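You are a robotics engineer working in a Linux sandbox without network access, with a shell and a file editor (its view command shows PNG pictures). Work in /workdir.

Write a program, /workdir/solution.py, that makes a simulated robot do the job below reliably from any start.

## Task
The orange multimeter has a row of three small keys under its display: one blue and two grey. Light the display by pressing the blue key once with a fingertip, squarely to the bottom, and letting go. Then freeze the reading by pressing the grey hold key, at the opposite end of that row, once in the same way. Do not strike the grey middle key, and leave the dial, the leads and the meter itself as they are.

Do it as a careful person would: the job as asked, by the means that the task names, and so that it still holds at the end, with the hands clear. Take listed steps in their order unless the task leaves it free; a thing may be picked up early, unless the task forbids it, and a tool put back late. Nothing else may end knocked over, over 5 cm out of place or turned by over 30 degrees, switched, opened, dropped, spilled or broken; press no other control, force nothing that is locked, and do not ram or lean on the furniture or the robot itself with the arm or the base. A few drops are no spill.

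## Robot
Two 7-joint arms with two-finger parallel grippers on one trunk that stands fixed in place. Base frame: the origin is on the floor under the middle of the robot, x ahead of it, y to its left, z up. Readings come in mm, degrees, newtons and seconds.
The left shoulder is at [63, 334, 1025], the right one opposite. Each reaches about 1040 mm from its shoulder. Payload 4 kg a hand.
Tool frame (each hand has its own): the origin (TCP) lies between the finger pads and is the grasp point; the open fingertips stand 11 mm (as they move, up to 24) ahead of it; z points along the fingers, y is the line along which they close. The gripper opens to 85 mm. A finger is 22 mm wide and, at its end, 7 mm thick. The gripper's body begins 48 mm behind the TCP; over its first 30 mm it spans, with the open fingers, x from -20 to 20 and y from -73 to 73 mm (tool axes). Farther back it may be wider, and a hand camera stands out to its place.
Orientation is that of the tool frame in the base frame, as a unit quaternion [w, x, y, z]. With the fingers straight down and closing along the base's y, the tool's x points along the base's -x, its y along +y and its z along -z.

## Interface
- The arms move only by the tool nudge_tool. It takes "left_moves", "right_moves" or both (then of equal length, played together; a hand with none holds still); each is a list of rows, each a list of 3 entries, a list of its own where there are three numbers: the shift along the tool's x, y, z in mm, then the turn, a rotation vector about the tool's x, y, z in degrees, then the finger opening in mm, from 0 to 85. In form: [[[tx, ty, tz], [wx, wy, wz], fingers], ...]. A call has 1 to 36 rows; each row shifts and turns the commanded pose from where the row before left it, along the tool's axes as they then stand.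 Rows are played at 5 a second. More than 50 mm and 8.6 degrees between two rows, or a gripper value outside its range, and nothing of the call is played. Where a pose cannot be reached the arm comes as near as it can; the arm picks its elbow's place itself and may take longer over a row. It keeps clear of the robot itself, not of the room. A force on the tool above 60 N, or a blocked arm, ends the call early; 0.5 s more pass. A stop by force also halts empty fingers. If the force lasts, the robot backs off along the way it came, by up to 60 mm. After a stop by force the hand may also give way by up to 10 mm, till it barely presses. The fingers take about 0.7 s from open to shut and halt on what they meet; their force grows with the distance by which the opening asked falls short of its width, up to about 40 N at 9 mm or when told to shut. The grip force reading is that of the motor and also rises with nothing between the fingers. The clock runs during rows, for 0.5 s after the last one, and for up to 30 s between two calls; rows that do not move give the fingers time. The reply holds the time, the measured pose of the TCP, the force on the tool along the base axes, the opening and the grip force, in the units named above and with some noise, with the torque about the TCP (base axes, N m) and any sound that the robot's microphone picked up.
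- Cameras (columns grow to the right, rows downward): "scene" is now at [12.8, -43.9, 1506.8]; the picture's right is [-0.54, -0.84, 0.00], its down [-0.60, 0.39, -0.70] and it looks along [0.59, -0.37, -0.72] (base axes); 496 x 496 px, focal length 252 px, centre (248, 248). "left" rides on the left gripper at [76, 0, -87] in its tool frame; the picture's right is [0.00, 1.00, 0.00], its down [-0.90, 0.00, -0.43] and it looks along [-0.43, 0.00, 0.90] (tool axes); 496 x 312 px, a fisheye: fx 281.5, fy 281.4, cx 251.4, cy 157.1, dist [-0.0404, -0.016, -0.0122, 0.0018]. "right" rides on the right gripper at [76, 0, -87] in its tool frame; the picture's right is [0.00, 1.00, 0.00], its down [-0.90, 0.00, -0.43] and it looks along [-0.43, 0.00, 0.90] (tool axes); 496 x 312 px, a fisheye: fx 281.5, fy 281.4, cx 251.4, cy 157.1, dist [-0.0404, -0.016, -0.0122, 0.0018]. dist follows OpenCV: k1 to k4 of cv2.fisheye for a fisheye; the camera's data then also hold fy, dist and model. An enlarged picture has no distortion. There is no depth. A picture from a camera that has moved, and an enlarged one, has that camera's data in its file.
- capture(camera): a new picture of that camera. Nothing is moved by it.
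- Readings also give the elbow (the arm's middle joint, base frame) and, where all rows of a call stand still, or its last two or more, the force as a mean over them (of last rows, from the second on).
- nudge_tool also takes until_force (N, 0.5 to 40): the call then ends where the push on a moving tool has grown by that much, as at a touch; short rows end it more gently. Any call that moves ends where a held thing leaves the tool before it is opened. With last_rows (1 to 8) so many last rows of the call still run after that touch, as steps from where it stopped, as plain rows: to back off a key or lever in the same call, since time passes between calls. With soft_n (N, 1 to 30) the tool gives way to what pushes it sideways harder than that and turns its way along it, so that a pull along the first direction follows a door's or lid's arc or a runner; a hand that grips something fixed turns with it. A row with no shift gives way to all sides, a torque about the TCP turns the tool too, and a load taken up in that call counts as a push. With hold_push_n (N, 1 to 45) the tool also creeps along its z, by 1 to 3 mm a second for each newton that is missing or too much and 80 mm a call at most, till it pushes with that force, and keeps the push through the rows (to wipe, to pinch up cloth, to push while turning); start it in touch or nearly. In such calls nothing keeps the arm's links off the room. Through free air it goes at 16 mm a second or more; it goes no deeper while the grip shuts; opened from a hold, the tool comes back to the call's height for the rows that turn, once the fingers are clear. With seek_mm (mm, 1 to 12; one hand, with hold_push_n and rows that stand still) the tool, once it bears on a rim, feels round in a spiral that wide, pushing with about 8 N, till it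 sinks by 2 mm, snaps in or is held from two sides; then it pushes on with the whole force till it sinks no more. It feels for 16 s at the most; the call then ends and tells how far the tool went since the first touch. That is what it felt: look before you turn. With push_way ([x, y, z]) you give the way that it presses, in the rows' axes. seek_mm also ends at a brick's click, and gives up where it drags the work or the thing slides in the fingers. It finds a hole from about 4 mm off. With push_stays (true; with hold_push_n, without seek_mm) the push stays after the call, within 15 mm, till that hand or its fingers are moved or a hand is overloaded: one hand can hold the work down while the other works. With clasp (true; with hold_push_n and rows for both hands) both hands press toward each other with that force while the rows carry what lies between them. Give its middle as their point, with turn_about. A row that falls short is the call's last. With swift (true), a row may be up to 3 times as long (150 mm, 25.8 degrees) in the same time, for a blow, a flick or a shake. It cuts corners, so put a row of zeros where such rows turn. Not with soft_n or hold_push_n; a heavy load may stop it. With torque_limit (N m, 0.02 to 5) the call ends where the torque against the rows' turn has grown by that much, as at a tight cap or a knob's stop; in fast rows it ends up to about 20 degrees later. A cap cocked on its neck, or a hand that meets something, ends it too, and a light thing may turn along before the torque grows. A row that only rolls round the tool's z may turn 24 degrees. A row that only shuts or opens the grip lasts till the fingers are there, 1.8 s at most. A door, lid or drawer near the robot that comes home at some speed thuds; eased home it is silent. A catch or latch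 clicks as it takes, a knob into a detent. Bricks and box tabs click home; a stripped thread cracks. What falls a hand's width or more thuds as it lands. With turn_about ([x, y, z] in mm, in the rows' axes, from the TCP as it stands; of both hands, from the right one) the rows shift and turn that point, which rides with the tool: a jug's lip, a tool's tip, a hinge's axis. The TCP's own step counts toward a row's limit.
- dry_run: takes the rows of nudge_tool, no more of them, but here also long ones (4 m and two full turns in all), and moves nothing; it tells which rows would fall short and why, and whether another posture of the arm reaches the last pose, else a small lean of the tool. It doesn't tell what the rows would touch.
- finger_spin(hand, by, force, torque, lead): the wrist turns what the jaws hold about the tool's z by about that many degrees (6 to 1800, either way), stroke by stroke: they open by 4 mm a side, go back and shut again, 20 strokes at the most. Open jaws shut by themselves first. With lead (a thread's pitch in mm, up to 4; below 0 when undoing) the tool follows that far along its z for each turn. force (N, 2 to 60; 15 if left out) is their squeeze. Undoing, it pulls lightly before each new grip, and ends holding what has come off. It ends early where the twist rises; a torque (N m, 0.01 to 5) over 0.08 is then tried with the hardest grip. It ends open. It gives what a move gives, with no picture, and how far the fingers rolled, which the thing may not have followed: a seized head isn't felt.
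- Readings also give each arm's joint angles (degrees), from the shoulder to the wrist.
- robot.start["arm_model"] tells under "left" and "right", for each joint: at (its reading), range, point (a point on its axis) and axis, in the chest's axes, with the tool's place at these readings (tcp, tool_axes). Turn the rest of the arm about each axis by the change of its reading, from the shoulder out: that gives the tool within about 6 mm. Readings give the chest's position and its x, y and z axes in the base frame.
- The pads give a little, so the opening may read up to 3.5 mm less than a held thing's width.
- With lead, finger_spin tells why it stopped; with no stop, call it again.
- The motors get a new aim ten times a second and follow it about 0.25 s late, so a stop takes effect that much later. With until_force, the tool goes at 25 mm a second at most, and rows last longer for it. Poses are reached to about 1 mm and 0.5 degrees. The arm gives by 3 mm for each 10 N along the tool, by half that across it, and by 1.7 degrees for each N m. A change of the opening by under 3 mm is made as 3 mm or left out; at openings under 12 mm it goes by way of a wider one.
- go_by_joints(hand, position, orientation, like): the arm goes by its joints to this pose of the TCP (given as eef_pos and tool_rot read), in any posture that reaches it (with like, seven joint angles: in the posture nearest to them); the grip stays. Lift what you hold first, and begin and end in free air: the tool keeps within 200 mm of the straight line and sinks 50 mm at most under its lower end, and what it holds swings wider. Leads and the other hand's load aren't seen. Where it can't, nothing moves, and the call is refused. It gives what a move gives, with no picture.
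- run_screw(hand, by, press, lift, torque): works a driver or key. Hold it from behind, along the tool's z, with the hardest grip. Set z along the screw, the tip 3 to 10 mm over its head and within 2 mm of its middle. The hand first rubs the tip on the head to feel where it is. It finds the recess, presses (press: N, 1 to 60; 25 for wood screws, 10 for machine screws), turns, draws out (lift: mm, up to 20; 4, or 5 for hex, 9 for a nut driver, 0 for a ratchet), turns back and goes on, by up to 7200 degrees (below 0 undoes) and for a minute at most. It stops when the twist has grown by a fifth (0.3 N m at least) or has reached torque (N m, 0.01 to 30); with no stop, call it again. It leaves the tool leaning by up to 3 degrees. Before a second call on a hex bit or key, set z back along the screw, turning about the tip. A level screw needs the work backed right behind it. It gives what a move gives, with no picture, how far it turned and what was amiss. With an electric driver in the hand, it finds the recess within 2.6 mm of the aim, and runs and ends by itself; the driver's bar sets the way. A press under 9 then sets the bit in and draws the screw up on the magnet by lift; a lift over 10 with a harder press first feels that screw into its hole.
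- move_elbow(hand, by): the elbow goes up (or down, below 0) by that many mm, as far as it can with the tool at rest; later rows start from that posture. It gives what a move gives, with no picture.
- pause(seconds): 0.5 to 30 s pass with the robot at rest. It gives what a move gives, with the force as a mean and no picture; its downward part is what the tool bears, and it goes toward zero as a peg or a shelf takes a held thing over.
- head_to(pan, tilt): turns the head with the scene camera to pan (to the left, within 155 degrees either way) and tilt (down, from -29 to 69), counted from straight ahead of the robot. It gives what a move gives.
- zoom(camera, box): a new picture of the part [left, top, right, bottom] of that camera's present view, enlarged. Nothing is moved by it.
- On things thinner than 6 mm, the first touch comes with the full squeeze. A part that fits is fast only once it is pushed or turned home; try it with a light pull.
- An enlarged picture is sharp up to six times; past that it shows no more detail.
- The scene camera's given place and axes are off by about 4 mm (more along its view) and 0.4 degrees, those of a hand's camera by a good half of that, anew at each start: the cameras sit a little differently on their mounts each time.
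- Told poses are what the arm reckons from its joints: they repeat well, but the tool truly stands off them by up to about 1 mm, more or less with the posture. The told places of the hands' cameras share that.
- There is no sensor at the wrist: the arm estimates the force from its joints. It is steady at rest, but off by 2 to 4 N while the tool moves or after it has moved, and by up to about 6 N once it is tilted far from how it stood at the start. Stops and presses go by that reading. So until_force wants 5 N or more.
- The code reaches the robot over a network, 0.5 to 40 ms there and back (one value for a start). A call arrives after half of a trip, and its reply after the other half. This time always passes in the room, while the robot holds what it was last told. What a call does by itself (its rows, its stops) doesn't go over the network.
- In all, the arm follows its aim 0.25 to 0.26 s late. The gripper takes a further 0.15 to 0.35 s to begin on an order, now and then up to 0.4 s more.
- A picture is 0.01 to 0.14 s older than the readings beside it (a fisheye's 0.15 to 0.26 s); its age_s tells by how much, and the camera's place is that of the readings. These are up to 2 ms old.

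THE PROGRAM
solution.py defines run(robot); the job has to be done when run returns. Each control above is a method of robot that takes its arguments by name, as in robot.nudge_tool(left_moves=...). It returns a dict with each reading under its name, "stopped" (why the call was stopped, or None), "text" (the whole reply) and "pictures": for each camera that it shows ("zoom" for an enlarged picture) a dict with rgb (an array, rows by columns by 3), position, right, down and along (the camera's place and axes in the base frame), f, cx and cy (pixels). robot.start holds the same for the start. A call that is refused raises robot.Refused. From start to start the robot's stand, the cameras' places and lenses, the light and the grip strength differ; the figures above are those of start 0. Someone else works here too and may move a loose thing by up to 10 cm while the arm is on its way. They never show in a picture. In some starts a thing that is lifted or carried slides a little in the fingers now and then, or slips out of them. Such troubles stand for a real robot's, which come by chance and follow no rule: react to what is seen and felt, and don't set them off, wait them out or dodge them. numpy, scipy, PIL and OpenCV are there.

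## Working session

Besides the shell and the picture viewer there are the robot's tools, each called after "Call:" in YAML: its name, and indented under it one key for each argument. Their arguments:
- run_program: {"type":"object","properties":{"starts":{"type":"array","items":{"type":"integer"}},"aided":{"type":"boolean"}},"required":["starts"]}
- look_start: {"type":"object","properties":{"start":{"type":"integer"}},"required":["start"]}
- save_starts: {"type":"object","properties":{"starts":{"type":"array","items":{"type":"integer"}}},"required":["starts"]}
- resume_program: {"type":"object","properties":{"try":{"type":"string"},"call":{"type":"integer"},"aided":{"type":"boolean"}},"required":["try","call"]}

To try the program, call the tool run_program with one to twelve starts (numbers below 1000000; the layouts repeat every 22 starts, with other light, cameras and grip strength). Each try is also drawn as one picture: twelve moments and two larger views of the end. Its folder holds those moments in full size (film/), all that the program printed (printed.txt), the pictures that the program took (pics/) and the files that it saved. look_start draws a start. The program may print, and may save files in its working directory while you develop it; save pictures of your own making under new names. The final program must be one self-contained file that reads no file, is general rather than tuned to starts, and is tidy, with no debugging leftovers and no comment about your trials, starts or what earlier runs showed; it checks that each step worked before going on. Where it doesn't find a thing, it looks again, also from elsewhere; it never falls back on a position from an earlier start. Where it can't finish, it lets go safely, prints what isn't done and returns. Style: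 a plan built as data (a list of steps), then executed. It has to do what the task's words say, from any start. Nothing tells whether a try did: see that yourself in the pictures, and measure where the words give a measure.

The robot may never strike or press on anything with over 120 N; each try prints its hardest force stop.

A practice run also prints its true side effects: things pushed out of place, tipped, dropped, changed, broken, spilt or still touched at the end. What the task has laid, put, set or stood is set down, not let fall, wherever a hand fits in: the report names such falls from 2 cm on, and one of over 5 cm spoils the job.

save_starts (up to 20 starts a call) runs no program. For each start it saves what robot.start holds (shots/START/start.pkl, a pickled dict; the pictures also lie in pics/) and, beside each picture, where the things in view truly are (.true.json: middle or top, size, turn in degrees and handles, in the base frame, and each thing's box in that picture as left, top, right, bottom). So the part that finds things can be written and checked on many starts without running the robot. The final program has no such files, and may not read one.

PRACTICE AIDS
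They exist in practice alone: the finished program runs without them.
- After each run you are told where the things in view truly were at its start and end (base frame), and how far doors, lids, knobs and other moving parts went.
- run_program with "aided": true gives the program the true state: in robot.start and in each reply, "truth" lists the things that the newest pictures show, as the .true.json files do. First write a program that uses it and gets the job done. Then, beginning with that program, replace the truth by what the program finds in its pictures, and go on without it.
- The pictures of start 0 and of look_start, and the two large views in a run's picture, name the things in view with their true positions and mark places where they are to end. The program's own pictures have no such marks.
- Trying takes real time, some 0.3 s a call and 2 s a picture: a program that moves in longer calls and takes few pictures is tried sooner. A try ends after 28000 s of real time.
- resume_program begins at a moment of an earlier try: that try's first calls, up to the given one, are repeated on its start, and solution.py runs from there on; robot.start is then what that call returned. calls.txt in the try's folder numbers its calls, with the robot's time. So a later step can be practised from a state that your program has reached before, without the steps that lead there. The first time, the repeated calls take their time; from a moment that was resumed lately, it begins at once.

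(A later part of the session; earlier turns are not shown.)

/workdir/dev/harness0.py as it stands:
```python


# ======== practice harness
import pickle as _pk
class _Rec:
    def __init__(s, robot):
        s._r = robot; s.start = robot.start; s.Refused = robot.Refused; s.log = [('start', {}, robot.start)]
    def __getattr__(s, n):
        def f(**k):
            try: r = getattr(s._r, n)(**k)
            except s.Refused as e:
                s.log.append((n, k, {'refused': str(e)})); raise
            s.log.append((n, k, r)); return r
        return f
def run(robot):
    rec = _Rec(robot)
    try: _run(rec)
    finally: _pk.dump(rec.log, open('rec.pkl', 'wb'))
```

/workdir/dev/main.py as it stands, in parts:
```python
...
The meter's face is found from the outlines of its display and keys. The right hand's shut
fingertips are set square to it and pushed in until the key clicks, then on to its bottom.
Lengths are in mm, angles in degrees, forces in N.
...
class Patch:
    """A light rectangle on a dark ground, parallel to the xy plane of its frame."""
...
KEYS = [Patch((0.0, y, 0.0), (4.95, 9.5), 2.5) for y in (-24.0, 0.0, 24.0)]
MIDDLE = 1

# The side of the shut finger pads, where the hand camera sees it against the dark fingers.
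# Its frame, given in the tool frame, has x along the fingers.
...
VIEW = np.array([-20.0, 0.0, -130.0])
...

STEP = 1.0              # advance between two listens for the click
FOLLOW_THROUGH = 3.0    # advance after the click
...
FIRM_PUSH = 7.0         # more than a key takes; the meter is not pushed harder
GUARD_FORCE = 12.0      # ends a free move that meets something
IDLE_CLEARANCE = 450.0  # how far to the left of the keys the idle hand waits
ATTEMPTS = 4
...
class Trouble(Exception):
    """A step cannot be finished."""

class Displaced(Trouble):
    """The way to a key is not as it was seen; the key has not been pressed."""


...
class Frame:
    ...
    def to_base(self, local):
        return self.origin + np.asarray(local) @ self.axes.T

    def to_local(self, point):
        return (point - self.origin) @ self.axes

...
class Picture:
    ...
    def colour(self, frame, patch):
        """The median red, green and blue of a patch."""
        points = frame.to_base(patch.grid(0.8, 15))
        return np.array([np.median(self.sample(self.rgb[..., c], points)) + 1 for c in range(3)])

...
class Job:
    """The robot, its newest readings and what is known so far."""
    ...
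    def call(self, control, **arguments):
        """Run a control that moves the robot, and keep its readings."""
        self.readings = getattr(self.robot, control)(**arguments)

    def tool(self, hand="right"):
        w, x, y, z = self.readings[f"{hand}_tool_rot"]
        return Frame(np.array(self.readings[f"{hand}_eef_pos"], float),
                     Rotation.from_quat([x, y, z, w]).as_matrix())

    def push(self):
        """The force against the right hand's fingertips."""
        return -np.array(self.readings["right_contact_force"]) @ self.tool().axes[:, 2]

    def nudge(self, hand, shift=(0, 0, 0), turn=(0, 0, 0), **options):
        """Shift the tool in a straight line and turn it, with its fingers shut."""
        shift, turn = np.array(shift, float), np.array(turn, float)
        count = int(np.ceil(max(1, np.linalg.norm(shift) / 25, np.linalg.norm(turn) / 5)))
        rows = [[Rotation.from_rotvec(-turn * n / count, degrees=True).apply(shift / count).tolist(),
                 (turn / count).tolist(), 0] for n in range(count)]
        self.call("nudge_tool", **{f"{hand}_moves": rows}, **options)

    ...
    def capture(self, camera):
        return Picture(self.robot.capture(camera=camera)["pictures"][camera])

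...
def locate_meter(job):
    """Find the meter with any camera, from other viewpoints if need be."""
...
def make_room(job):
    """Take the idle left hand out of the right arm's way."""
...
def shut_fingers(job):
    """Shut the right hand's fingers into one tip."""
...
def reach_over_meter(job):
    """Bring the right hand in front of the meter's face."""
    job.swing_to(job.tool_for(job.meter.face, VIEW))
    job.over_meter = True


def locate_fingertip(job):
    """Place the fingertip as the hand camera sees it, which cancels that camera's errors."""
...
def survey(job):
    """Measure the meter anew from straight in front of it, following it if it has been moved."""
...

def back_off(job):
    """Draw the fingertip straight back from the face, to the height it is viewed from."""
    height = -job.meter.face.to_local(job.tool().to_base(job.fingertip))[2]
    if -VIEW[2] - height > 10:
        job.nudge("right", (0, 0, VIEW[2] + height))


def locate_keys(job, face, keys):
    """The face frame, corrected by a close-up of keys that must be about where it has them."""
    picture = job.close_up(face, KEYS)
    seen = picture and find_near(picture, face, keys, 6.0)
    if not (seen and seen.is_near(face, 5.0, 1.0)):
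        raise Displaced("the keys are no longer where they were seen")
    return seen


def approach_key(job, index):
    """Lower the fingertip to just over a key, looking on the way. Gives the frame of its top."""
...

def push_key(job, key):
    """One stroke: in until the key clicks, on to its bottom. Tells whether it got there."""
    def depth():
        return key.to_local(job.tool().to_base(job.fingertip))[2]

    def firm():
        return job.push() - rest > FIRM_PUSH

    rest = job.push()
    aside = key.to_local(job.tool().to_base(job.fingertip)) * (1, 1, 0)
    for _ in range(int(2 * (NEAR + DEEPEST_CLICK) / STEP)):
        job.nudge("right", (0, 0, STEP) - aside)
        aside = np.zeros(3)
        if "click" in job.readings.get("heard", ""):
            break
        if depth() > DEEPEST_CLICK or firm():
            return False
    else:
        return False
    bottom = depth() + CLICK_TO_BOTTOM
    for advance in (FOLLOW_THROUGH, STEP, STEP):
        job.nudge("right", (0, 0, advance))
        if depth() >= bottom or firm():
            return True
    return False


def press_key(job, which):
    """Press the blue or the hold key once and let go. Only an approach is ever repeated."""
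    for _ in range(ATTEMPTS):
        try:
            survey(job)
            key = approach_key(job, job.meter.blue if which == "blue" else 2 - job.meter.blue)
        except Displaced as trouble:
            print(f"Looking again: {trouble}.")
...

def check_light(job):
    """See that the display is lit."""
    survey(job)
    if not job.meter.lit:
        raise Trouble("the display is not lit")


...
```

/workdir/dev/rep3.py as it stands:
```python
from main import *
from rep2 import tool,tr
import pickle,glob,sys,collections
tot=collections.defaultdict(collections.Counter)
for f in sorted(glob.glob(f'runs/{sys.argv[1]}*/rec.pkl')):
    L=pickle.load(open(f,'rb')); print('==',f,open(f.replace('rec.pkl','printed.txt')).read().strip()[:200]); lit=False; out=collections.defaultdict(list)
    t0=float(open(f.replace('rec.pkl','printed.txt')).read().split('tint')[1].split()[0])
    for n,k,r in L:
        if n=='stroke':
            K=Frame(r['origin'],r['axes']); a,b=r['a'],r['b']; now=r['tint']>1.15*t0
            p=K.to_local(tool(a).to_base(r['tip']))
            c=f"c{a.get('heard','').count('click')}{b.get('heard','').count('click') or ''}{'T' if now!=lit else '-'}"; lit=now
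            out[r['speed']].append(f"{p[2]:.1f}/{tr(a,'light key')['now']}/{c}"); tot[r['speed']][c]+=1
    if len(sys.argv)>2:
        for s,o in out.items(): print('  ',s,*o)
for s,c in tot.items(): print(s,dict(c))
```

```bash
cd /workdir && python - <<'E'
s=open('dev/main.py').read()
def rep(a,b):
    global s
    assert s.count(a)==1,a
    s=s.replace(a,b)
def between(a,b,new):
    global s
    i=s.index(a); j=s.index(b,i); s=s[:i]+new+s[j:]
rep('''fingertips are set square to it and pushed in until the key clicks, then on to its bottom.''',
    '''fingertips are set square to it, and each key is pressed in one stroke that is heard and felt.''')
between('STEP = 1.0 ','GUARD_FORCE','''STROKE = 6.0            # aim under a key's top: its travel plus the give of the arm and the meter
FOLLOW_UP = 2.5         # further advance while the key's bottom is not yet certain
PRESS_PACE = 4.5        # mm a row; brisk, so that the key does not linger where it switches
BOTTOM_FORCE = 3.0      # what a key takes to reach its bottom
FIRM_PUSH = 8.0         # more than any key takes
''')
rep('''    def nudge(self, hand, shift=(0, 0, 0), turn=(0, 0, 0), **options):''','''    def nudge(self, hand, shift=(0, 0, 0), turn=(0, 0, 0), pace=25.0, **options):''')
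rep('np.linalg.norm(shift) / 25,','np.linalg.norm(shift) / pace,')
rep('''    def push(self):
''','''    def depth_in(self, frame):
        """How far the fingertip is under the xy plane of a frame."""
        return frame.to_local(self.tool().to_base(self.fingertip))[2]

    def push(self):
''')
between('def back_off','def locate_keys','''def back_off(job):
    """Draw the fingertip straight back from the face, to the height it is viewed from."""
    way = job.depth_in(job.meter.face) - VIEW[2]
    if way > 10:
        job.nudge("right", (0, 0, -way))


''')
between('def push_key','def check_light','''def push_key(job, key):
    """Push a key until it has clicked and resists, or has gone well past its click."""
    rest = job.push()
    click_depth = None
    for advance in (STROKE - job.depth_in(key), FOLLOW_UP, FOLLOW_UP, FOLLOW_UP):
        job.nudge("right", (0, 0, advance), pace=PRESS_PACE)
        depth, force = job.depth_in(key), job.push() - rest
        if click_depth is None and "click" in job.readings.get("heard", ""):
            click_depth = depth
        if click_depth is None:
            if force > FIRM_PUSH:
                break
        elif force > BOTTOM_FORCE or depth - click_depth > KEY_TRAVEL:
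            return
    if click_depth is None:
        raise Missed("no key clicked under the fingertip")
    raise Trouble("the key clicked, but its bottom was not felt")


def press_key(job, which):
    """Press the blue or the hold key once and let go. Only a missed key is tried again."""
    for _ in range(ATTEMPTS):
        survey(job)
        try:
            push_key(job, approach_key(job, job.meter.blue if which == "blue" else 2 - job.meter.blue))
            return
        except Missed as trouble:
            print(f"Looking again: {trouble}.")
        finally:
            back_off(job)
    raise Trouble(f"the fingertip could not be brought onto the {which} key")


''')
s=s.replace('Displaced','Missed')
rep('MIDDLE = 1\n','MIDDLE = 1\nKEY_TRAVEL = 1.5\n')
open('dev/main.py','w').write(s)
E
cat > dev/exp3.py <<'E'


# ======== parity experiment with the real stroke
def _mark(job, tag, **d):
    job.robot.log.append((tag, {}, d))
def _run(robot):
    global PRESS_PACE, STROKE
    job = Job(robot)
    locate_meter(job); make_room(job); shut_fingers(job); reach_over_meter(job); locate_fingertip(job)
    def tint():
        c = job.capture('right').colour(job.meter.face, Patch((-24., 22., 3.4), (3., 6.))); job.robot.log.pop()
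        return c[1] / c[2]
    for block, (pace, stroke) in enumerate([(4.5, 6), (3.0, 6), (7, 6), (4.5, 4), (4.5, 9)]):
        survey(job)
        key = approach_key(job, job.meter.blue)
        if block == 0: print('tip', job.fingertip, 'tint', tint())
        PRESS_PACE, STROKE = pace, stroke
        for rep in range(12 if block < 3 else 4):
            n0 = len(robot.log); before = job.readings
            try: push_key(job, key)
            except Trouble as e: print(e)
            calls = [r for _, _, r in robot.log[n0:]]; a = dict(job.readings); a['heard'] = ' '.join(r.get('heard', '') for r in calls)
            job.nudge('right', (0, 0, -15 - 2.5 * len(calls))); b = job.readings
            job.nudge('right', (0, 0, -7 - job.depth_in(key)))
            _mark(job, 'stroke', speed=(pace, stroke), n=len(calls), before=before, a=a, b=b, tint=tint(), origin=key.origin, axes=key.axes, tip=job.fingertip)
        back_off(job)
E
cat dev/main.py dev/exp3.py dev/harness0.py > solution.py
sed -i "s|; lit=now|+('+'*(r.get('n',1)-1)); lit=now|" dev/rep3.py; grep -n "lit=now" dev/rep3.py
```

```text
12:            c=f"c{a.get('heard','').count('click')}{b.get('heard','').count('click') or ''}{'T' if now!=lit else '-'}"+('+'*(r.get('n',1)-1)); lit=now
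```

Call:
run_program:
  starts: [18,19,20,22]
  aided: true

```text
start 18: the program ran to its end; ended at 189 s after 242 calls; force stops 0; side effects: none; picture: runs/011_start18/film.png
truly, at the start (base frame, mm): multimeter light key middle [646.0, -325.0, 881.0], slid to -0.0 (shut 0.0, open 2.0); multimeter hold key middle [679.0, -290.0, 881.0], slid to -0.0 (shut 0.0, open 2.0); multimeter max key middle [662.0, -307.0, 881.0], slid to -0.0 (shut 0.0, open 2.0); red test probe middle [509.0, -351.0, 786.0], turned 95.0 degrees; power board mains plug middle [534.0, 216.0, 824.0], turned -90.0 degrees; multimeter dial middle [628.0, -275.0, 857.0], turned to 45.0 degrees (shut 0.0, open 135.0); lid middle [773.0, -454.0, 1055.0], turned -150.0 degrees; black test probe middle [472.0, -202.0, 786.0], turned 21.0 degrees; multimeter middle [662.0, -307.0, 853.0], turned -133.0 degrees; red test lead middle [403.0, -385.0, 728.0]; grey spare lead middle [607.0, -393.0, 782.0]; backlight strip middle [695.0, -18.0, 804.0], turned -90.0 degrees; backlight strip middle [695.0, 46.0, 804.0], turned -90.0 degrees; backlight strip middle [695.0, 14.0, 804.0], turned -90.0 degrees; backlight strip middle [695.0, -50.0, 804.0], turned -90.0 degrees; water bottle middle [773.0, -454.0, 976.0], turned -150.0 degrees
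truly, at the end (base frame, mm): multimeter light key middle [648.0, -322.0, 879.0], slid to -0.0 (shut 0.0, open 2.0); multimeter hold key middle [680.0, -286.0, 879.0], slid to -0.0 (shut 0.0, open 2.0); multimeter max key middle [664.0, -304.0, 879.0], slid to -0.0 (shut 0.0, open 2.0); multimeter dial middle [628.0, -273.0, 856.0], turned to 45.0 degrees (shut 0.0, open 135.0); red lead plug middle [578.0, -265.0, 843.0], turned -131.0 degrees; black lead plug middle [590.0, -252.0, 843.0], turned -131.0 degrees; multimeter middle [664.0, -304.0, 852.0], turned -131.0 degrees; lid middle [773.0, -454.0, 1055.0], turned -150.0 degrees; water bottle middle [773.0, -454.0, 976.0], turned -150.0 degrees; red test probe middle [509.0, -352.0, 786.0], turned 95.0 degrees; grey spare lead middle [607.0, -393.0, 782.0]; black test probe middle [472.0, -202.0, 786.0], turned 21.0 degrees; black spare lead middle [738.0, -212.0, 782.0]; black power adapter middle [654.0, -449.0, 794.0], turned -84.0 degrees; backlight strip middle [695.0, -114.0, 804.0], turned -90.0 degrees; adapter cord middle [796.0, -352.0, 800.0]
truly, parts that move: multimeter light key slides from 0 (shut) to 2 (open) mm: -0 at the start, -0 to 1.5 on the way, -0 at the end; multimeter hold key slides from 0 (shut) to 2 (open) mm: -0 at the start, -0 to -0 on the way, -0 at the end; multimeter max key slides from 0 (shut) to 2 (open) mm: -0 at the start, -0 to -0 on the way, -0 at the end; multimeter dial turns from 0 (shut) to 135 (open) degrees: 45 at the start, 45 to 45 on the way, 45 at the end
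tip [ 0.94384457 -1.40329304 23.52615959] tint 0.7018794

start 19: the program ran to its end; ended at 191 s after 237 calls; force stops 0; side effects: none; picture: runs/011_start19/film.png
truly, at the start (base frame, mm): multimeter light key middle [646.0, -325.0, 881.0], slid to -0.0 (shut 0.0, open 2.0); multimeter hold key middle [679.0, -290.0, 881.0], slid to -0.0 (shut 0.0, open 2.0); multimeter max key middle [662.0, -307.0, 881.0], slid to -0.0 (shut 0.0, open 2.0); power board mains plug middle [534.0, 216.0, 824.0], turned -90.0 degrees; backlight strip middle [695.0, 46.0, 804.0], turned -90.0 degrees; backlight strip middle [695.0, 78.0, 804.0], turned -90.0 degrees; backlight strip middle [695.0, 14.0, 804.0], turned -90.0 degrees; black test probe middle [472.0, -202.0, 786.0], turned 21.0 degrees; red test probe middle [509.0, -351.0, 786.0], turned 95.0 degrees; backlight strip middle [695.0, -18.0, 804.0], turned -90.0 degrees; red lead plug middle [578.0, -266.0, 843.0], turned -133.0 degrees; backlight strip middle [695.0, -50.0, 804.0], turned -90.0 degrees; red test lead middle [403.0, -385.0, 728.0]; backlight strip middle [695.0, -82.0, 804.0], turned -90.0 degrees; black lead plug middle [591.0, -253.0, 843.0], turned -133.0 degrees; brown power board middle [648.0, 285.0, 823.0], turned -90.0 degrees
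truly, at the end (base frame, mm): multimeter light key middle [648.0, -323.0, 879.0], slid to -0.0 (shut 0.0, open 2.0); multimeter hold key middle [680.0, -286.0, 879.0], slid to -0.0 (shut 0.0, open 2.0); multimeter max key middle [664.0, -305.0, 879.0], slid to -0.0 (shut 0.0, open 2.0); multimeter dial middle [628.0, -273.0, 856.0], turned to 45.0 degrees (shut 0.0, open 135.0); red lead plug middle [578.0, -266.0, 843.0], turned -131.0 degrees; black lead plug middle [589.0, -252.0, 843.0], turned -131.0 degrees; multimeter middle [663.0, -304.0, 852.0], turned -131.0 degrees; lid middle [773.0, -454.0, 1055.0], turned -150.0 degrees; water bottle middle [773.0, -454.0, 976.0], turned -150.0 degrees; red test probe middle [509.0, -351.0, 786.0], turned 95.0 degrees; grey spare lead middle [607.0, -393.0, 782.0]; power board mains plug middle [534.0, 216.0, 824.0], turned -90.0 degrees; black test probe middle [472.0, -202.0, 786.0], turned 21.0 degrees; black spare lead middle [738.0, -212.0, 782.0]; black power adapter middle [654.0, -449.0, 794.0], turned -84.0 degrees; backlight strip middle [695.0, -114.0, 804.0], turned -90.0 degrees
truly, parts that move: multimeter light key slides from 0 (shut) to 2 (open) mm: -0 at the start, -0 to 1.5 on the way, -0 at the end; multimeter hold key slides from 0 (shut) to 2 (open) mm: -0 at the start, -0 to -0 on the way, -0 at the end; multimeter max key slides from 0 (shut) to 2 (open) mm: -0 at the start, -0 to -0 on the way, -0 at the end; multimeter dial turns from 0 (shut) to 135 (open) degrees: 45 at the start, 45 to 45 on the way, 45 at the end; multimeter tilt stand turns from 0 (shut) to 45 (open) degrees: -0 at the start, -0 to -0 on the way, -0 at the end
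tip [-0.73546617  2.23805362 26.53944792] tint 0.73007965

start 20: the program ran to its end; ended at 187 s after 236 calls; force stops 0; side effects: none; picture: runs/011_start20/film.png
truly, at the start (base frame, mm): multimeter light key middle [646.0, -325.0, 881.0], slid to -0.0 (shut 0.0, open 2.0); multimeter hold key middle [679.0, -290.0, 881.0], slid to -0.0 (shut 0.0, open 2.0); multimeter max key middle [662.0, -307.0, 881.0], slid to -0.0 (shut 0.0, open 2.0); red test probe middle [509.0, -351.0, 786.0], turned 95.0 degrees; black test probe middle [472.0, -202.0, 786.0], turned 21.0 degrees; red test lead middle [403.0, -385.0, 728.0]; multimeter dial middle [628.0, -275.0, 857.0], turned to 45.0 degrees (shut 0.0, open 135.0); black test lead middle [386.0, -269.0, 689.0]; multimeter middle [662.0, -307.0, 853.0], turned -133.0 degrees; backlight strip middle [695.0, -18.0, 804.0], turned -90.0 degrees; backlight strip middle [695.0, -50.0, 804.0], turned -90.0 degrees; backlight strip middle [695.0, -82.0, 804.0], turned -90.0 degrees; backlight strip middle [695.0, 14.0, 804.0], turned -90.0 degrees; backlight strip middle [695.0, 46.0, 804.0], turned -90.0 degrees; grey spare lead middle [607.0, -393.0, 782.0]; backlight strip middle [695.0, -114.0, 804.0], turned -90.0 degrees
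truly, at the end (base frame, mm): multimeter light key middle [647.0, -323.0, 879.0], slid to -0.0 (shut 0.0, open 2.0); multimeter hold key middle [679.0, -287.0, 879.0], slid to -0.0 (shut 0.0, open 2.0); multimeter max key middle [663.0, -305.0, 879.0], slid to -0.0 (shut 0.0, open 2.0); multimeter dial middle [627.0, -274.0, 856.0], turned to 45.0 degrees (shut 0.0, open 135.0); red lead plug middle [577.0, -266.0, 843.0], turned -131.0 degrees; black lead plug middle [589.0, -252.0, 843.0], turned -131.0 degrees; multimeter middle [663.0, -305.0, 852.0], turned -131.0 degrees; lid middle [773.0, -454.0, 1055.0], turned -150.0 degrees; water bottle middle [773.0, -454.0, 976.0], turned -150.0 degrees; red test probe middle [509.0, -352.0, 786.0], turned 95.0 degrees; grey spare lead middle [607.0, -393.0, 782.0]; black test probe middle [472.0, -202.0, 786.0], turned 21.0 degrees; black spare lead middle [738.0, -212.0, 782.0]; black power adapter middle [654.0, -449.0, 794.0], turned -84.0 degrees; backlight strip middle [695.0, -114.0, 804.0], turned -90.0 degrees; adapter cord middle [796.0, -352.0, 800.0]
truly, parts that move: multimeter light key slides from 0 (shut) to 2 (open) mm: -0 at the start, -0 to 1.5 on the way, -0 at the end; multimeter hold key slides from 0 (shut) to 2 (open) mm: -0 at the start, -0 to -0 on the way, -0 at the end; multimeter max key slides from 0 (shut) to 2 (open) mm: -0 at the start, -0 to -0 on the way, -0 at the end; multimeter dial turns from 0 (shut) to 135 (open) degrees: 45 at the start, 45 to 45 on the way, 45 at the end
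tip [ 2.89852766  1.87023331 24.64741539] tint 0.7048086

start 22: the program ran to its end; ended at 197 s after 248 calls; force stops 0; side effects: none; picture: runs/011_start22/film.png
truly, at the start (base frame, mm): multimeter light key middle [696.0, -375.0, 881.0], slid to -0.0 (shut 0.0, open 2.0); multimeter hold key middle [729.0, -340.0, 881.0], slid to -0.0 (shut 0.0, open 2.0); multimeter max key middle [712.0, -357.0, 881.0], slid to -0.0 (shut 0.0, open 2.0); power board mains plug middle [584.0, 166.0, 824.0], turned -90.0 degrees; backlight strip middle [745.0, -4.0, 804.0], turned -90.0 degrees; backlight strip middle [745.0, -36.0, 804.0], turned -90.0 degrees; red lead plug middle [628.0, -316.0, 843.0], turned -133.0 degrees; backlight strip middle [745.0, -68.0, 804.0], turned -90.0 degrees; backlight strip middle [745.0, 28.0, 804.0], turned -90.0 degrees; black test probe middle [521.0, -252.0, 786.0], turned 21.0 degrees; backlight strip middle [745.0, -100.0, 804.0], turned -90.0 degrees; black lead plug middle [641.0, -303.0, 843.0], turned -133.0 degrees; red test probe middle [559.0, -402.0, 786.0], turned 95.0 degrees; backlight strip middle [745.0, -132.0, 804.0], turned -90.0 degrees; multimeter dial middle [678.0, -325.0, 857.0], turned to 45.0 degrees (shut 0.0, open 135.0); backlight strip middle [745.0, -164.0, 804.0], turned -90.0 degrees
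truly, at the end (base frame, mm): multimeter light key middle [698.0, -373.0, 880.0], slid to -0.0 (shut 0.0, open 2.0); multimeter hold key middle [729.0, -337.0, 880.0], slid to -0.0 (shut 0.0, open 2.0); multimeter max key middle [714.0, -355.0, 880.0], slid to -0.0 (shut 0.0, open 2.0); multimeter dial middle [678.0, -324.0, 856.0], turned to 45.0 degrees (shut 0.0, open 135.0); red lead plug middle [628.0, -316.0, 843.0], turned -131.0 degrees; black lead plug middle [640.0, -303.0, 843.0], turned -131.0 degrees; multimeter middle [714.0, -355.0, 852.0], turned -131.0 degrees; lid middle [823.0, -504.0, 1055.0], turned -150.0 degrees; red test probe middle [559.0, -402.0, 786.0], turned 95.0 degrees; water bottle middle [823.0, -504.0, 976.0], turned -150.0 degrees; grey spare lead middle [657.0, -443.0, 782.0]; black test probe middle [521.0, -252.0, 786.0], turned 21.0 degrees; power board mains plug middle [584.0, 166.0, 824.0], turned -90.0 degrees; black spare lead middle [788.0, -263.0, 782.0]; black power adapter middle [704.0, -500.0, 794.0], turned -84.0 degrees; backlight strip middle [745.0, -164.0, 804.0], turned -90.0 degrees
truly, parts that move: multimeter light key slides from 0 (shut) to 2 (open) mm: -0 at the start, -0 to 1.5 on the way, -0 at the end; multimeter hold key slides from 0 (shut) to 2 (open) mm: -0 at the start, -0 to -0 on the way, -0 at the end; multimeter max key slides from 0 (shut) to 2 (open) mm: -0 at the start, -0 to -0 on the way, -0 at the end; multimeter dial turns from 0 (shut) to 135 (open) degrees: 45 at the start, 45 to 45 on the way, 45 at the end; multimeter tilt stand turns from 0 (shut) to 45 (open) degrees: -0 at the start, -0 to -0 on the way, -0 at the end
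tip [ 2.48002997 -2.55991468 27.1145542 ] tint 0.7100828
```

```bash
cd /workdir && python dev/rep3.py 011 v
```

```text
== runs/011_start18/rec.pkl tip [ 0.94384457 -1.40329304 23.52615959] tint 0.7018794
   (4.5, 6) 3.2/1.5/c1T 3.3/1.5/c1T 2.9/1.5/c1T 3.0/1.5/c1T 3.4/1.5/c1T 3.2/1.5/c1T 4.3/1.5/c1T+ 3.0/1.5/c1T 3.4/1.5/c1T 3.3/1.5/c1T 3.5/1.5/c1T 3.4/1.5/c1T
   (3.0, 6) 4.9/1.5/c1T+ 3.3/1.5/c1T 3.3/1.5/c1T 3.3/1.5/c1T 3.8/1.5/c1T 5.4/1.5/c1T+ 4.5/1.5/c1T+ 4.0/1.5/c1T 3.1/1.5/c1T 5.0/1.5/c1T+ 5.1/1.5/c1T+ 4.0/1.5/c1T
   (7, 6) 3.1/1.5/c1T 3.5/1.5/c2- 3.7/1.5/c1T 3.4/1.5/c1T 3.4/1.5/c1T 3.3/1.5/c1T 3.3/1.5/c2T 3.6/1.5/c2T 3.5/1.5/c2T 3.8/1.5/c2- 3.1/1.5/c1T 3.4/1.5/c1T
   (4.5, 4) 3.4/1.5/c1T+ 1.9/1.5/c1T 3.2/1.5/c1T+ 2.1/1.5/c1T
   (4.5, 9) 5.2/1.5/c1T 5.1/1.5/c1T 5.6/1.5/c1T 5.6/1.5/c1T
== runs/011_start19/rec.pkl tip [-0.73546617  2.23805362 26.53944792] tint 0.73007965
   (4.5, 6) 3.8/1.5/c1T 3.2/1.5/c1T 3.7/1.5/c1T 3.7/1.5/c1T 3.6/1.5/c1T 4.0/1.5/c1T 3.7/1.5/c1T 4.1/1.5/c1T 3.8/1.5/c1T 3.8/1.5/c1T 4.3/1.5/c1T 3.8/1.5/c1T
   (3.0, 6) 3.8/1.5/c1T 3.8/1.5/c1T 3.5/1.5/c1T 3.5/1.5/c1T 3.0/1.5/c1T 3.5/1.5/c1T 3.5/1.5/c1T 3.3/1.5/c1T 3.8/1.5/c1T 3.8/1.5/c1T 3.3/1.5/c1T 3.8/1.5/c1T
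   (7, 6) 3.5/1.5/c1T 3.9/1.5/c1T 3.8/1.5/c1T 3.9/1.5/c1T 3.7/1.5/c1T 3.7/1.5/c1T 4.0/1.5/c1T 3.8/1.5/c1T 3.5/1.5/c1T 3.9/1.5/c1T 4.2/1.5/c1T 3.8/1.5/c1T
   (4.5, 4) 3.7/1.5/c1T+ 2.8/1.5/c1T 4.0/1.5/c1T+ 4.0/1.5/c1T+
   (4.5, 9) 4.7/1.5/c1T 5.2/1.5/c1T 5.3/1.5/c1T 5.5/1.5/c1T
== runs/011_start20/rec.pkl tip [ 2.89852766  1.87023331 24.64741539] tint 0.7048086
   (4.5, 6) 2.8/1.5/c1T 3.3/1.5/c1T 2.7/1.5/c1T 2.7/1.5/c1T 3.4/1.5/c1T 3.2/1.5/c1T 3.1/1.5/c1T 3.2/1.5/c1T 3.5/1.5/c1T 3.2/1.5/c1T 3.1/1.5/c1T 3.3/1.5/c1T
   (3.0, 6) 2.7/1.5/c1T 2.8/1.5/c1T 3.6/1.5/c1T 3.0/1.5/c1T 3.0/1.5/c1T 3.4/1.5/c1T 3.2/1.5/c1T 3.5/1.5/c1T 3.2/1.5/c1T 3.2/1.5/c1T 3.5/1.5/c1T 3.0/1.5/c1T
   (7, 6) 2.5/1.5/c1T 3.0/1.5/c2T 3.1/1.5/c2- 3.3/1.5/c1T 3.0/1.5/c1T 3.3/1.5/c2T 3.2/1.5/c2T 3.0/1.5/c2T 3.2/1.5/c1T 3.2/1.5/c1T 3.4/1.5/c2T 3.1/1.5/c1T
   (4.5, 4) 2.6/1.5/c1T 2.8/1.5/c1T 3.5/1.5/c1T+ 3.6/1.5/c1T+
   (4.5, 9) 4.6/1.5/c1T 5.0/1.5/c1T 5.3/1.5/c1T 5.2/1.5/c1T
== runs/011_start22/rec.pkl tip [ 2.48002997 -2.55991468 27.1145542 ] tint 0.7100828
   (4.5, 6) 4.0/1.5/c1T 4.0/1.5/c1T 3.9/1.5/c1T 4.1/1.5/c1T 4.0/1.5/c1T 5.0/1.5/c1T+ 3.9/1.5/c2- 4.3/1.5/c1T 3.6/1.5/c1T 4.0/1.5/c1T 4.9/1.5/c1T+ 3.6/1.5/c1T
   (3.0, 6) 3.6/1.5/c1T 3.9/1.5/c1T 4.0/1.5/c1T 4.1/1.5/c1T 3.6/1.5/c1T 3.7/1.5/c1T 3.9/1.5/c1T 3.6/1.5/c2- 3.9/1.5/c1T 3.7/1.5/c1T 3.6/1.5/c1T 3.8/1.5/c1T
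   (7, 6) 5.1/1.5/c1T+ 4.0/1.5/c2T 4.0/1.5/c1T 5.4/1.5/c1T+ 4.8/1.5/c1T+ 3.8/1.5/c2T 3.6/1.5/c2- 5.4/1.5/c2T+ 4.9/1.5/c2T+ 3.8/1.5/c2T 5.1/1.5/c2T+ 5.9/1.5/c1T++
   (4.5, 4) 3.8/1.5/c2-+ 3.6/1.5/c1T+ 4.1/1.5/c1T+ 4.5/1.5/c1T+
   (4.5, 9) 4.6/1.5/c1T 5.2/1.5/c1T 5.3/1.5/c1T 6.2/1.5/c1T
(4.5, 6) {'c1T': 44, 'c1T+': 3, 'c2-': 1}
(3.0, 6) {'c1T+': 5, 'c1T': 42, 'c2-': 1}
(7, 6) {'c1T': 26, 'c2-': 4, 'c2T': 11, 'c1T+': 3, 'c2T+': 3, 'c1T++': 1}
(4.5, 4) {'c1T+': 10, 'c1T': 5, 'c2-+': 1}
(4.5, 9) {'c1T': 16}
```

```bash
cd /workdir && cat > dev/exp4.py <<'E'


# ======== stroke statistics
CONFIGS = [(21, 6, 0), (21, 8, 0), (13, 8, 0), (8, 6.5, 0), (8, 8, 0), (5, 7, 0), (75, 8, 0), (16, 7, 1)]
ROUNDS = 5
def _run(robot):
    job = Job(robot)
    locate_meter(job); make_room(job); shut_fingers(job); reach_over_meter(job); locate_fingertip(job)
    def tint():
        c = job.capture('right').colour(job.meter.face, Patch((-24., 22., 3.4), (3., 6.)))
        return c[1] / c[2]
    out = []; t0 = None; lit = False
    for rnd in range(ROUNDS):
        for ci, cfg in enumerate(CONFIGS):
            if ci % 2 == 0:
                back_off(job); survey(job)
                key = approach_key(job, job.meter.blue)
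                t0 = t0 or tint()
            speed, d, guard = cfg
            for rep in range(7):
                way = d - job.depth_in(key); n = max(1, round(way / speed * 5)); rest = job.push()
                job.call('nudge_tool', right_moves=[[[0, 0, way / n], [0, 0, 0], 0]] * n, **({'until_force': 25} if guard else {})); a = job.readings
                depth, force = job.depth_in(key), job.push() - rest
                job.nudge('right', (0, 0, -22)); b = job.readings
                job.nudge('right', (0, 0, -7 - job.depth_in(key)))
                ca, cb = a.get('heard', '').count('click'), b.get('heard', '').count('click')
                lit = not lit; bad = False
                if (ca, cb) != (1, 0) or rep == 6:
                    now = tint() > 1.15 * t0; bad = now != lit; lit = now
                now = [t['now'] for t in a['truth'] if t['name'] == 'multimeter light key']
                out.append((cfg, ca, cb, bad, depth, force, now[0] if now else None))
            del robot.log[1:]
    robot.log[:] = [out]
    back_off(job)
E
cat dev/main.py dev/exp4.py dev/harness0.py > solution.py
cat > dev/rep4.py <<'E'
import pickle,glob,sys,collections,numpy as np
tot=collections.defaultdict(list)
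for f in sorted(sum([glob.glob(f'runs/{p}*/rec.pkl') for p in sys.argv[1:]],[])):
    out=pickle.load(open(f,'rb'))[0]
    print(f,len(out),'bad',[(o[0],o[1],o[2]) for o in out if o[3]])
    for o in out: tot[o[0]].append(o)
for c,v in tot.items():
    print(c,len(v),dict(collections.Counter(f"c{o[1]}{o[2] or ''}{'-' if o[3] else ''}" for o in v)),f'depth {np.mean([o[4] for o in v]):.1f} F {np.mean([o[5] for o in v]):.1f}±{np.std([o[5] for o in v]):.1f} minkey',min(o[6] for o in v if o[6] is not None))
E
```

```text
(no output)
```

Call:
run_program:
  starts: [22,13,20]
  aided: true

```text
start 22: the program ran to its end; ended at 1141 s after 1138 calls; force stops 0; side effects: none; picture: runs/012_start22/film.png
truly, at the start (base frame, mm): multimeter light key middle [696.0, -375.0, 881.0], slid to -0.0 (shut 0.0, open 2.0); multimeter hold key middle [729.0, -340.0, 881.0], slid to -0.0 (shut 0.0, open 2.0); multimeter max key middle [712.0, -357.0, 881.0], slid to -0.0 (shut 0.0, open 2.0); power board mains plug middle [584.0, 166.0, 824.0], turned -90.0 degrees; backlight strip middle [745.0, -4.0, 804.0], turned -90.0 degrees; backlight strip middle [745.0, -36.0, 804.0], turned -90.0 degrees; red lead plug middle [628.0, -316.0, 843.0], turned -133.0 degrees; backlight strip middle [745.0, -68.0, 804.0], turned -90.0 degrees; backlight strip middle [745.0, 28.0, 804.0], turned -90.0 degrees; black test probe middle [521.0, -252.0, 786.0], turned 21.0 degrees; backlight strip middle [745.0, -100.0, 804.0], turned -90.0 degrees; black lead plug middle [641.0, -303.0, 843.0], turned -133.0 degrees; red test probe middle [559.0, -402.0, 786.0], turned 95.0 degrees; backlight strip middle [745.0, -132.0, 804.0], turned -90.0 degrees; multimeter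 dial middle [678.0, -325.0, 857.0], turned to 45.0 degrees (shut 0.0, open 135.0); backlight strip middle [745.0, -164.0, 804.0], turned -90.0 degrees
truly, at the end (base frame, mm): multimeter light key middle [724.0, -358.0, 882.0], slid to -0.0 (shut 0.0, open 2.0); multimeter hold key middle [754.0, -324.0, 867.0], slid to -0.0 (shut 0.0, open 2.0); multimeter max key middle [739.0, -341.0, 874.0], slid to -0.0 (shut 0.0, open 2.0); multimeter dial middle [698.0, -312.0, 857.0], turned to 45.0 degrees (shut 0.0, open 135.0); red lead plug middle [646.0, -304.0, 857.0], turned -131.0 degrees; black lead plug middle [657.0, -291.0, 852.0], turned -131.0 degrees; multimeter middle [731.0, -345.0, 849.0], turned -131.0 degrees; lid middle [823.0, -504.0, 1055.0], turned -150.0 degrees; water bottle middle [823.0, -504.0, 976.0], turned -150.0 degrees; black spare lead middle [788.0, -263.0, 782.0]; backlight strip middle [745.0, -164.0, 804.0], turned -90.0 degrees; hanging cord plug middle [799.0, -461.0, 857.0], turned 180.0 degrees; power board mains plug middle [584.0, 166.0, 824.0], turned -90.0 degrees; backlight strip middle [745.0, -132.0, 804.0], turned -90.0 degrees; adapter cord middle [846.0, -402.0, 800.0]; grey spare lead middle [657.0, -443.0, 782.0]
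truly, parts that move: multimeter light key slides from 0 (shut) to 2 (open) mm: -0 at the start, -0 to 1.5 on the way, -0 at the end; multimeter hold key slides from 0 (shut) to 2 (open) mm: -0 at the start, -0 to -0 on the way, -0 at the end; multimeter max key slides from 0 (shut) to 2 (open) mm: -0 at the start, -0 to -0 on the way, -0 at the end; multimeter dial turns from 0 (shut) to 135 (open) degrees: 45 at the start, 45 to 45 on the way, 45 at the end; multimeter tilt stand turns from 0 (shut) to 45 (open) degrees: -0 at the start, -0 to -0 on the way, -0 at the end

start 13: the program ran to its end; ended at 1154 s after 1144 calls; force stops 0; side effects: none; picture: runs/012_start13/film.png
truly, at the start (base frame, mm): multimeter light key middle [596.0, -325.0, 881.0], slid to -0.0 (shut 0.0, open 2.0); multimeter hold key middle [629.0, -290.0, 881.0], slid to -0.0 (shut 0.0, open 2.0); multimeter max key middle [612.0, -307.0, 881.0], slid to -0.0 (shut 0.0, open 2.0); red lead plug middle [528.0, -266.0, 843.0], turned -133.0 degrees; black lead plug middle [541.0, -253.0, 843.0], turned -133.0 degrees; multimeter dial middle [578.0, -275.0, 857.0], turned to 45.0 degrees (shut 0.0, open 135.0); red test probe middle [459.0, -351.0, 786.0], turned 95.0 degrees; backlight strip middle [645.0, -18.0, 804.0], turned -90.0 degrees; backlight strip middle [645.0, 14.0, 804.0], turned -90.0 degrees; multimeter middle [612.0, -307.0, 853.0], turned -133.0 degrees; backlight strip middle [645.0, 46.0, 804.0], turned -90.0 degrees; backlight strip middle [645.0, -50.0, 804.0], turned -90.0 degrees; backlight strip middle [645.0, 78.0, 804.0], turned -90.0 degrees; backlight strip middle [645.0, -82.0, 804.0], turned -90.0 degrees; lid middle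 [723.0, -454.0, 1055.0], turned -150.0 degrees; backlight strip middle [645.0, -114.0, 804.0], turned -90.0 degrees
truly, at the end (base frame, mm): multimeter light key middle [623.0, -313.0, 882.0], slid to -0.0 (shut 0.0, open 2.0); multimeter hold key middle [652.0, -278.0, 866.0], slid to -0.0 (shut 0.0, open 2.0); multimeter max key middle [638.0, -295.0, 874.0], slid to -0.0 (shut 0.0, open 2.0); multimeter dial middle [596.0, -268.0, 857.0], turned to 45.0 degrees (shut 0.0, open 135.0); red lead plug middle [544.0, -262.0, 858.0], turned -129.0 degrees; black lead plug middle [555.0, -249.0, 852.0], turned -129.0 degrees; multimeter middle [630.0, -300.0, 848.0], turned -129.0 degrees; lid middle [723.0, -454.0, 1055.0], turned -150.0 degrees; water bottle middle [723.0, -454.0, 976.0], turned -150.0 degrees; black spare lead middle [688.0, -212.0, 782.0]; backlight strip middle [645.0, -114.0, 804.0], turned -90.0 degrees; backlight strip middle [645.0, -82.0, 804.0], turned -90.0 degrees; power board mains plug middle [484.0, 216.0, 824.0], turned -90.0 degrees; adapter cord middle [746.0, -352.0, 800.0]; grey spare lead middle [557.0, -393.0, 782.0]; backlight strip middle [645.0, -50.0, 804.0], turned -90.0 degrees
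truly, parts that move: multimeter light key slides from 0 (shut) to 2 (open) mm: -0 at the start, -0 to 1.5 on the way, -0 at the end; multimeter hold key slides from 0 (shut) to 2 (open) mm: -0 at the start, -0 to -0 on the way, -0 at the end; multimeter max key slides from 0 (shut) to 2 (open) mm: -0 at the start, -0 to -0 on the way, -0 at the end; multimeter dial turns from 0 (shut) to 135 (open) degrees: 45 at the start, 45 to 45 on the way, 45 at the end

start 20: the program ran to its end; ended at 1118 s after 1154 calls; force stops 0; side effects: none; picture: runs/012_start20/film.png
truly, at the start (base frame, mm): multimeter light key middle [646.0, -325.0, 881.0], slid to -0.0 (shut 0.0, open 2.0); multimeter hold key middle [679.0, -290.0, 881.0], slid to -0.0 (shut 0.0, open 2.0); multimeter max key middle [662.0, -307.0, 881.0], slid to -0.0 (shut 0.0, open 2.0); red test probe middle [509.0, -351.0, 786.0], turned 95.0 degrees; black test probe middle [472.0, -202.0, 786.0], turned 21.0 degrees; red test lead middle [403.0, -385.0, 728.0]; multimeter dial middle [628.0, -275.0, 857.0], turned to 45.0 degrees (shut 0.0, open 135.0); black test lead middle [386.0, -269.0, 689.0]; multimeter middle [662.0, -307.0, 853.0], turned -133.0 degrees; backlight strip middle [695.0, -18.0, 804.0], turned -90.0 degrees; backlight strip middle [695.0, -50.0, 804.0], turned -90.0 degrees; backlight strip middle [695.0, -82.0, 804.0], turned -90.0 degrees; backlight strip middle [695.0, 14.0, 804.0], turned -90.0 degrees; backlight strip middle [695.0, 46.0, 804.0], turned -90.0 degrees; grey spare lead middle [607.0, -393.0, 782.0]; backlight strip middle [695.0, -114.0, 804.0], turned -90.0 degrees
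truly, at the end (base frame, mm): multimeter light key middle [670.0, -312.0, 881.0], slid to -0.0 (shut 0.0, open 2.0); multimeter hold key middle [701.0, -276.0, 873.0], slid to -0.0 (shut 0.0, open 2.0); multimeter max key middle [685.0, -294.0, 877.0], slid to -0.0 (shut 0.0, open 2.0); multimeter dial middle [646.0, -264.0, 857.0], turned to 45.0 degrees (shut 0.0, open 135.0); red lead plug middle [594.0, -257.0, 852.0], turned -131.0 degrees; black lead plug middle [606.0, -244.0, 849.0], turned -131.0 degrees; multimeter middle [680.0, -296.0, 850.0], turned -131.0 degrees; lid middle [773.0, -454.0, 1055.0], turned -150.0 degrees; water bottle middle [773.0, -454.0, 976.0], turned -150.0 degrees; black spare lead middle [738.0, -212.0, 782.0]; backlight strip middle [695.0, -114.0, 804.0], turned -90.0 degrees; grey spare lead middle [607.0, -393.0, 782.0]; backlight strip middle [695.0, -82.0, 804.0], turned -90.0 degrees; adapter cord middle [796.0, -352.0, 800.0]; red test probe middle [510.0, -352.0, 786.0], turned 95.0 degrees; black test probe middle [472.0, -202.0, 786.0], turned 21.0 degrees
truly, parts that move: multimeter light key slides from 0 (shut) to 2 (open) mm: -0 at the start, -0 to 1.5 on the way, -0 at the end; multimeter hold key slides from 0 (shut) to 2 (open) mm: -0 at the start, -0 to -0 on the way, -0 at the end; multimeter max key slides from 0 (shut) to 2 (open) mm: -0 at the start, -0 to -0 on the way, -0 at the end; multimeter dial turns from 0 (shut) to 135 (open) degrees: 45 at the start, 45 to 45 on the way, 45 at the end
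```

```bash
cd /workdir && python dev/rep4.py 012
```

```text
runs/012_start13/rec.pkl 280 bad [((21, 8, 0), 2, 0), ((8, 8, 0), 1, 0), ((8, 8, 0), 2, 0), ((21, 8, 0), 1, 0), ((8, 8, 0), 1, 0), ((8, 8, 0), 1, 0)]
runs/012_start20/rec.pkl 280 bad [((21, 8, 0), 2, 0), ((8, 8, 0), 2, 0), ((21, 8, 0), 2, 0), ((13, 8, 0), 2, 0), ((13, 8, 0), 1, 0), ((21, 6, 0), 2, 0), ((5, 7, 0), 2, 0), ((16, 7, 1), 2, 0), ((8, 8, 0), 1, 0)]
runs/012_start22/rec.pkl 280 bad [((21, 8, 0), 2, 0), ((13, 8, 0), 1, 0), ((8, 8, 0), 2, 0), ((21, 8, 0), 1, 0), ((5, 7, 0), 2, 0), ((8, 8, 0), 1, 0), ((8, 6.5, 0), 1, 0), ((5, 7, 0), 1, 0)]
(21, 6, 0) 105 {'c11': 1, 'c1': 86, 'c2': 17, 'c2-': 1} depth 3.8 F 4.1±1.0 minkey 1.5
(21, 8, 0) 105 {'c3': 1, 'c1': 84, 'c2-': 4, 'c2': 14, 'c1-': 2} depth 4.8 F 5.7±1.0 minkey -0.0
(13, 8, 0) 105 {'c1': 96, 'c2': 5, 'c11': 1, 'c2-': 1, 'c1-': 2} depth 4.7 F 5.5±1.0 minkey 1.5
(8, 6.5, 0) 105 {'c1': 94, 'c2': 6, 'c11': 1, 'c3': 1, 'c21': 1, 'c4': 1, 'c1-': 1} depth 4.0 F 4.4±1.0 minkey 1.5
(8, 8, 0) 105 {'c1': 88, 'c1-': 5, 'c2': 5, 'c2-': 3, 'c3': 2, 'c21': 1, 'c11': 1} depth 4.7 F 5.7±1.1 minkey 1.5
(5, 7, 0) 105 {'c1': 93, 'c11': 4, 'c2': 3, 'c3': 1, 'c21': 1, 'c2-': 2, 'c1-': 1} depth 4.3 F 4.9±1.2 minkey 1.5
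(75, 8, 0) 105 {'c2': 103, 'c1': 1, 'c3': 1} depth 5.0 F 5.3±1.0 minkey 1.5
(16, 7, 1) 105 {'c2': 14, 'c1': 90, 'c2-': 1} depth 4.4 F 4.6±1.1 minkey 1.5
```

```bash
cd /workdir && python - <<'E'
s=open('dev/exp4.py').read()
s=s.replace("CONFIGS = [(21, 6, 0), (21, 8, 0), (13, 8, 0), (8, 6.5, 0), (8, 8, 0), (5, 7, 0), (75, 8, 0), (16, 7, 1)]","CONFIGS = [(70, 6.5, 0), (21, 5.5, 0), (10, 5.5, 0)]")
s=s.replace("ROUNDS = 5","ROUNDS = 6").replace("ci % 2 == 0","ci == 0")
s=s.replace("if (ca, cb) != (1, 0) or rep == 6:","if (ca, cb) != (2 if speed > 50 else 1, 0) or rep in (3, 6):")
open('dev/exp4.py','w').write(s)
E
cat dev/main.py dev/exp4.py dev/harness0.py > solution.py
```

```text
(no output)
```

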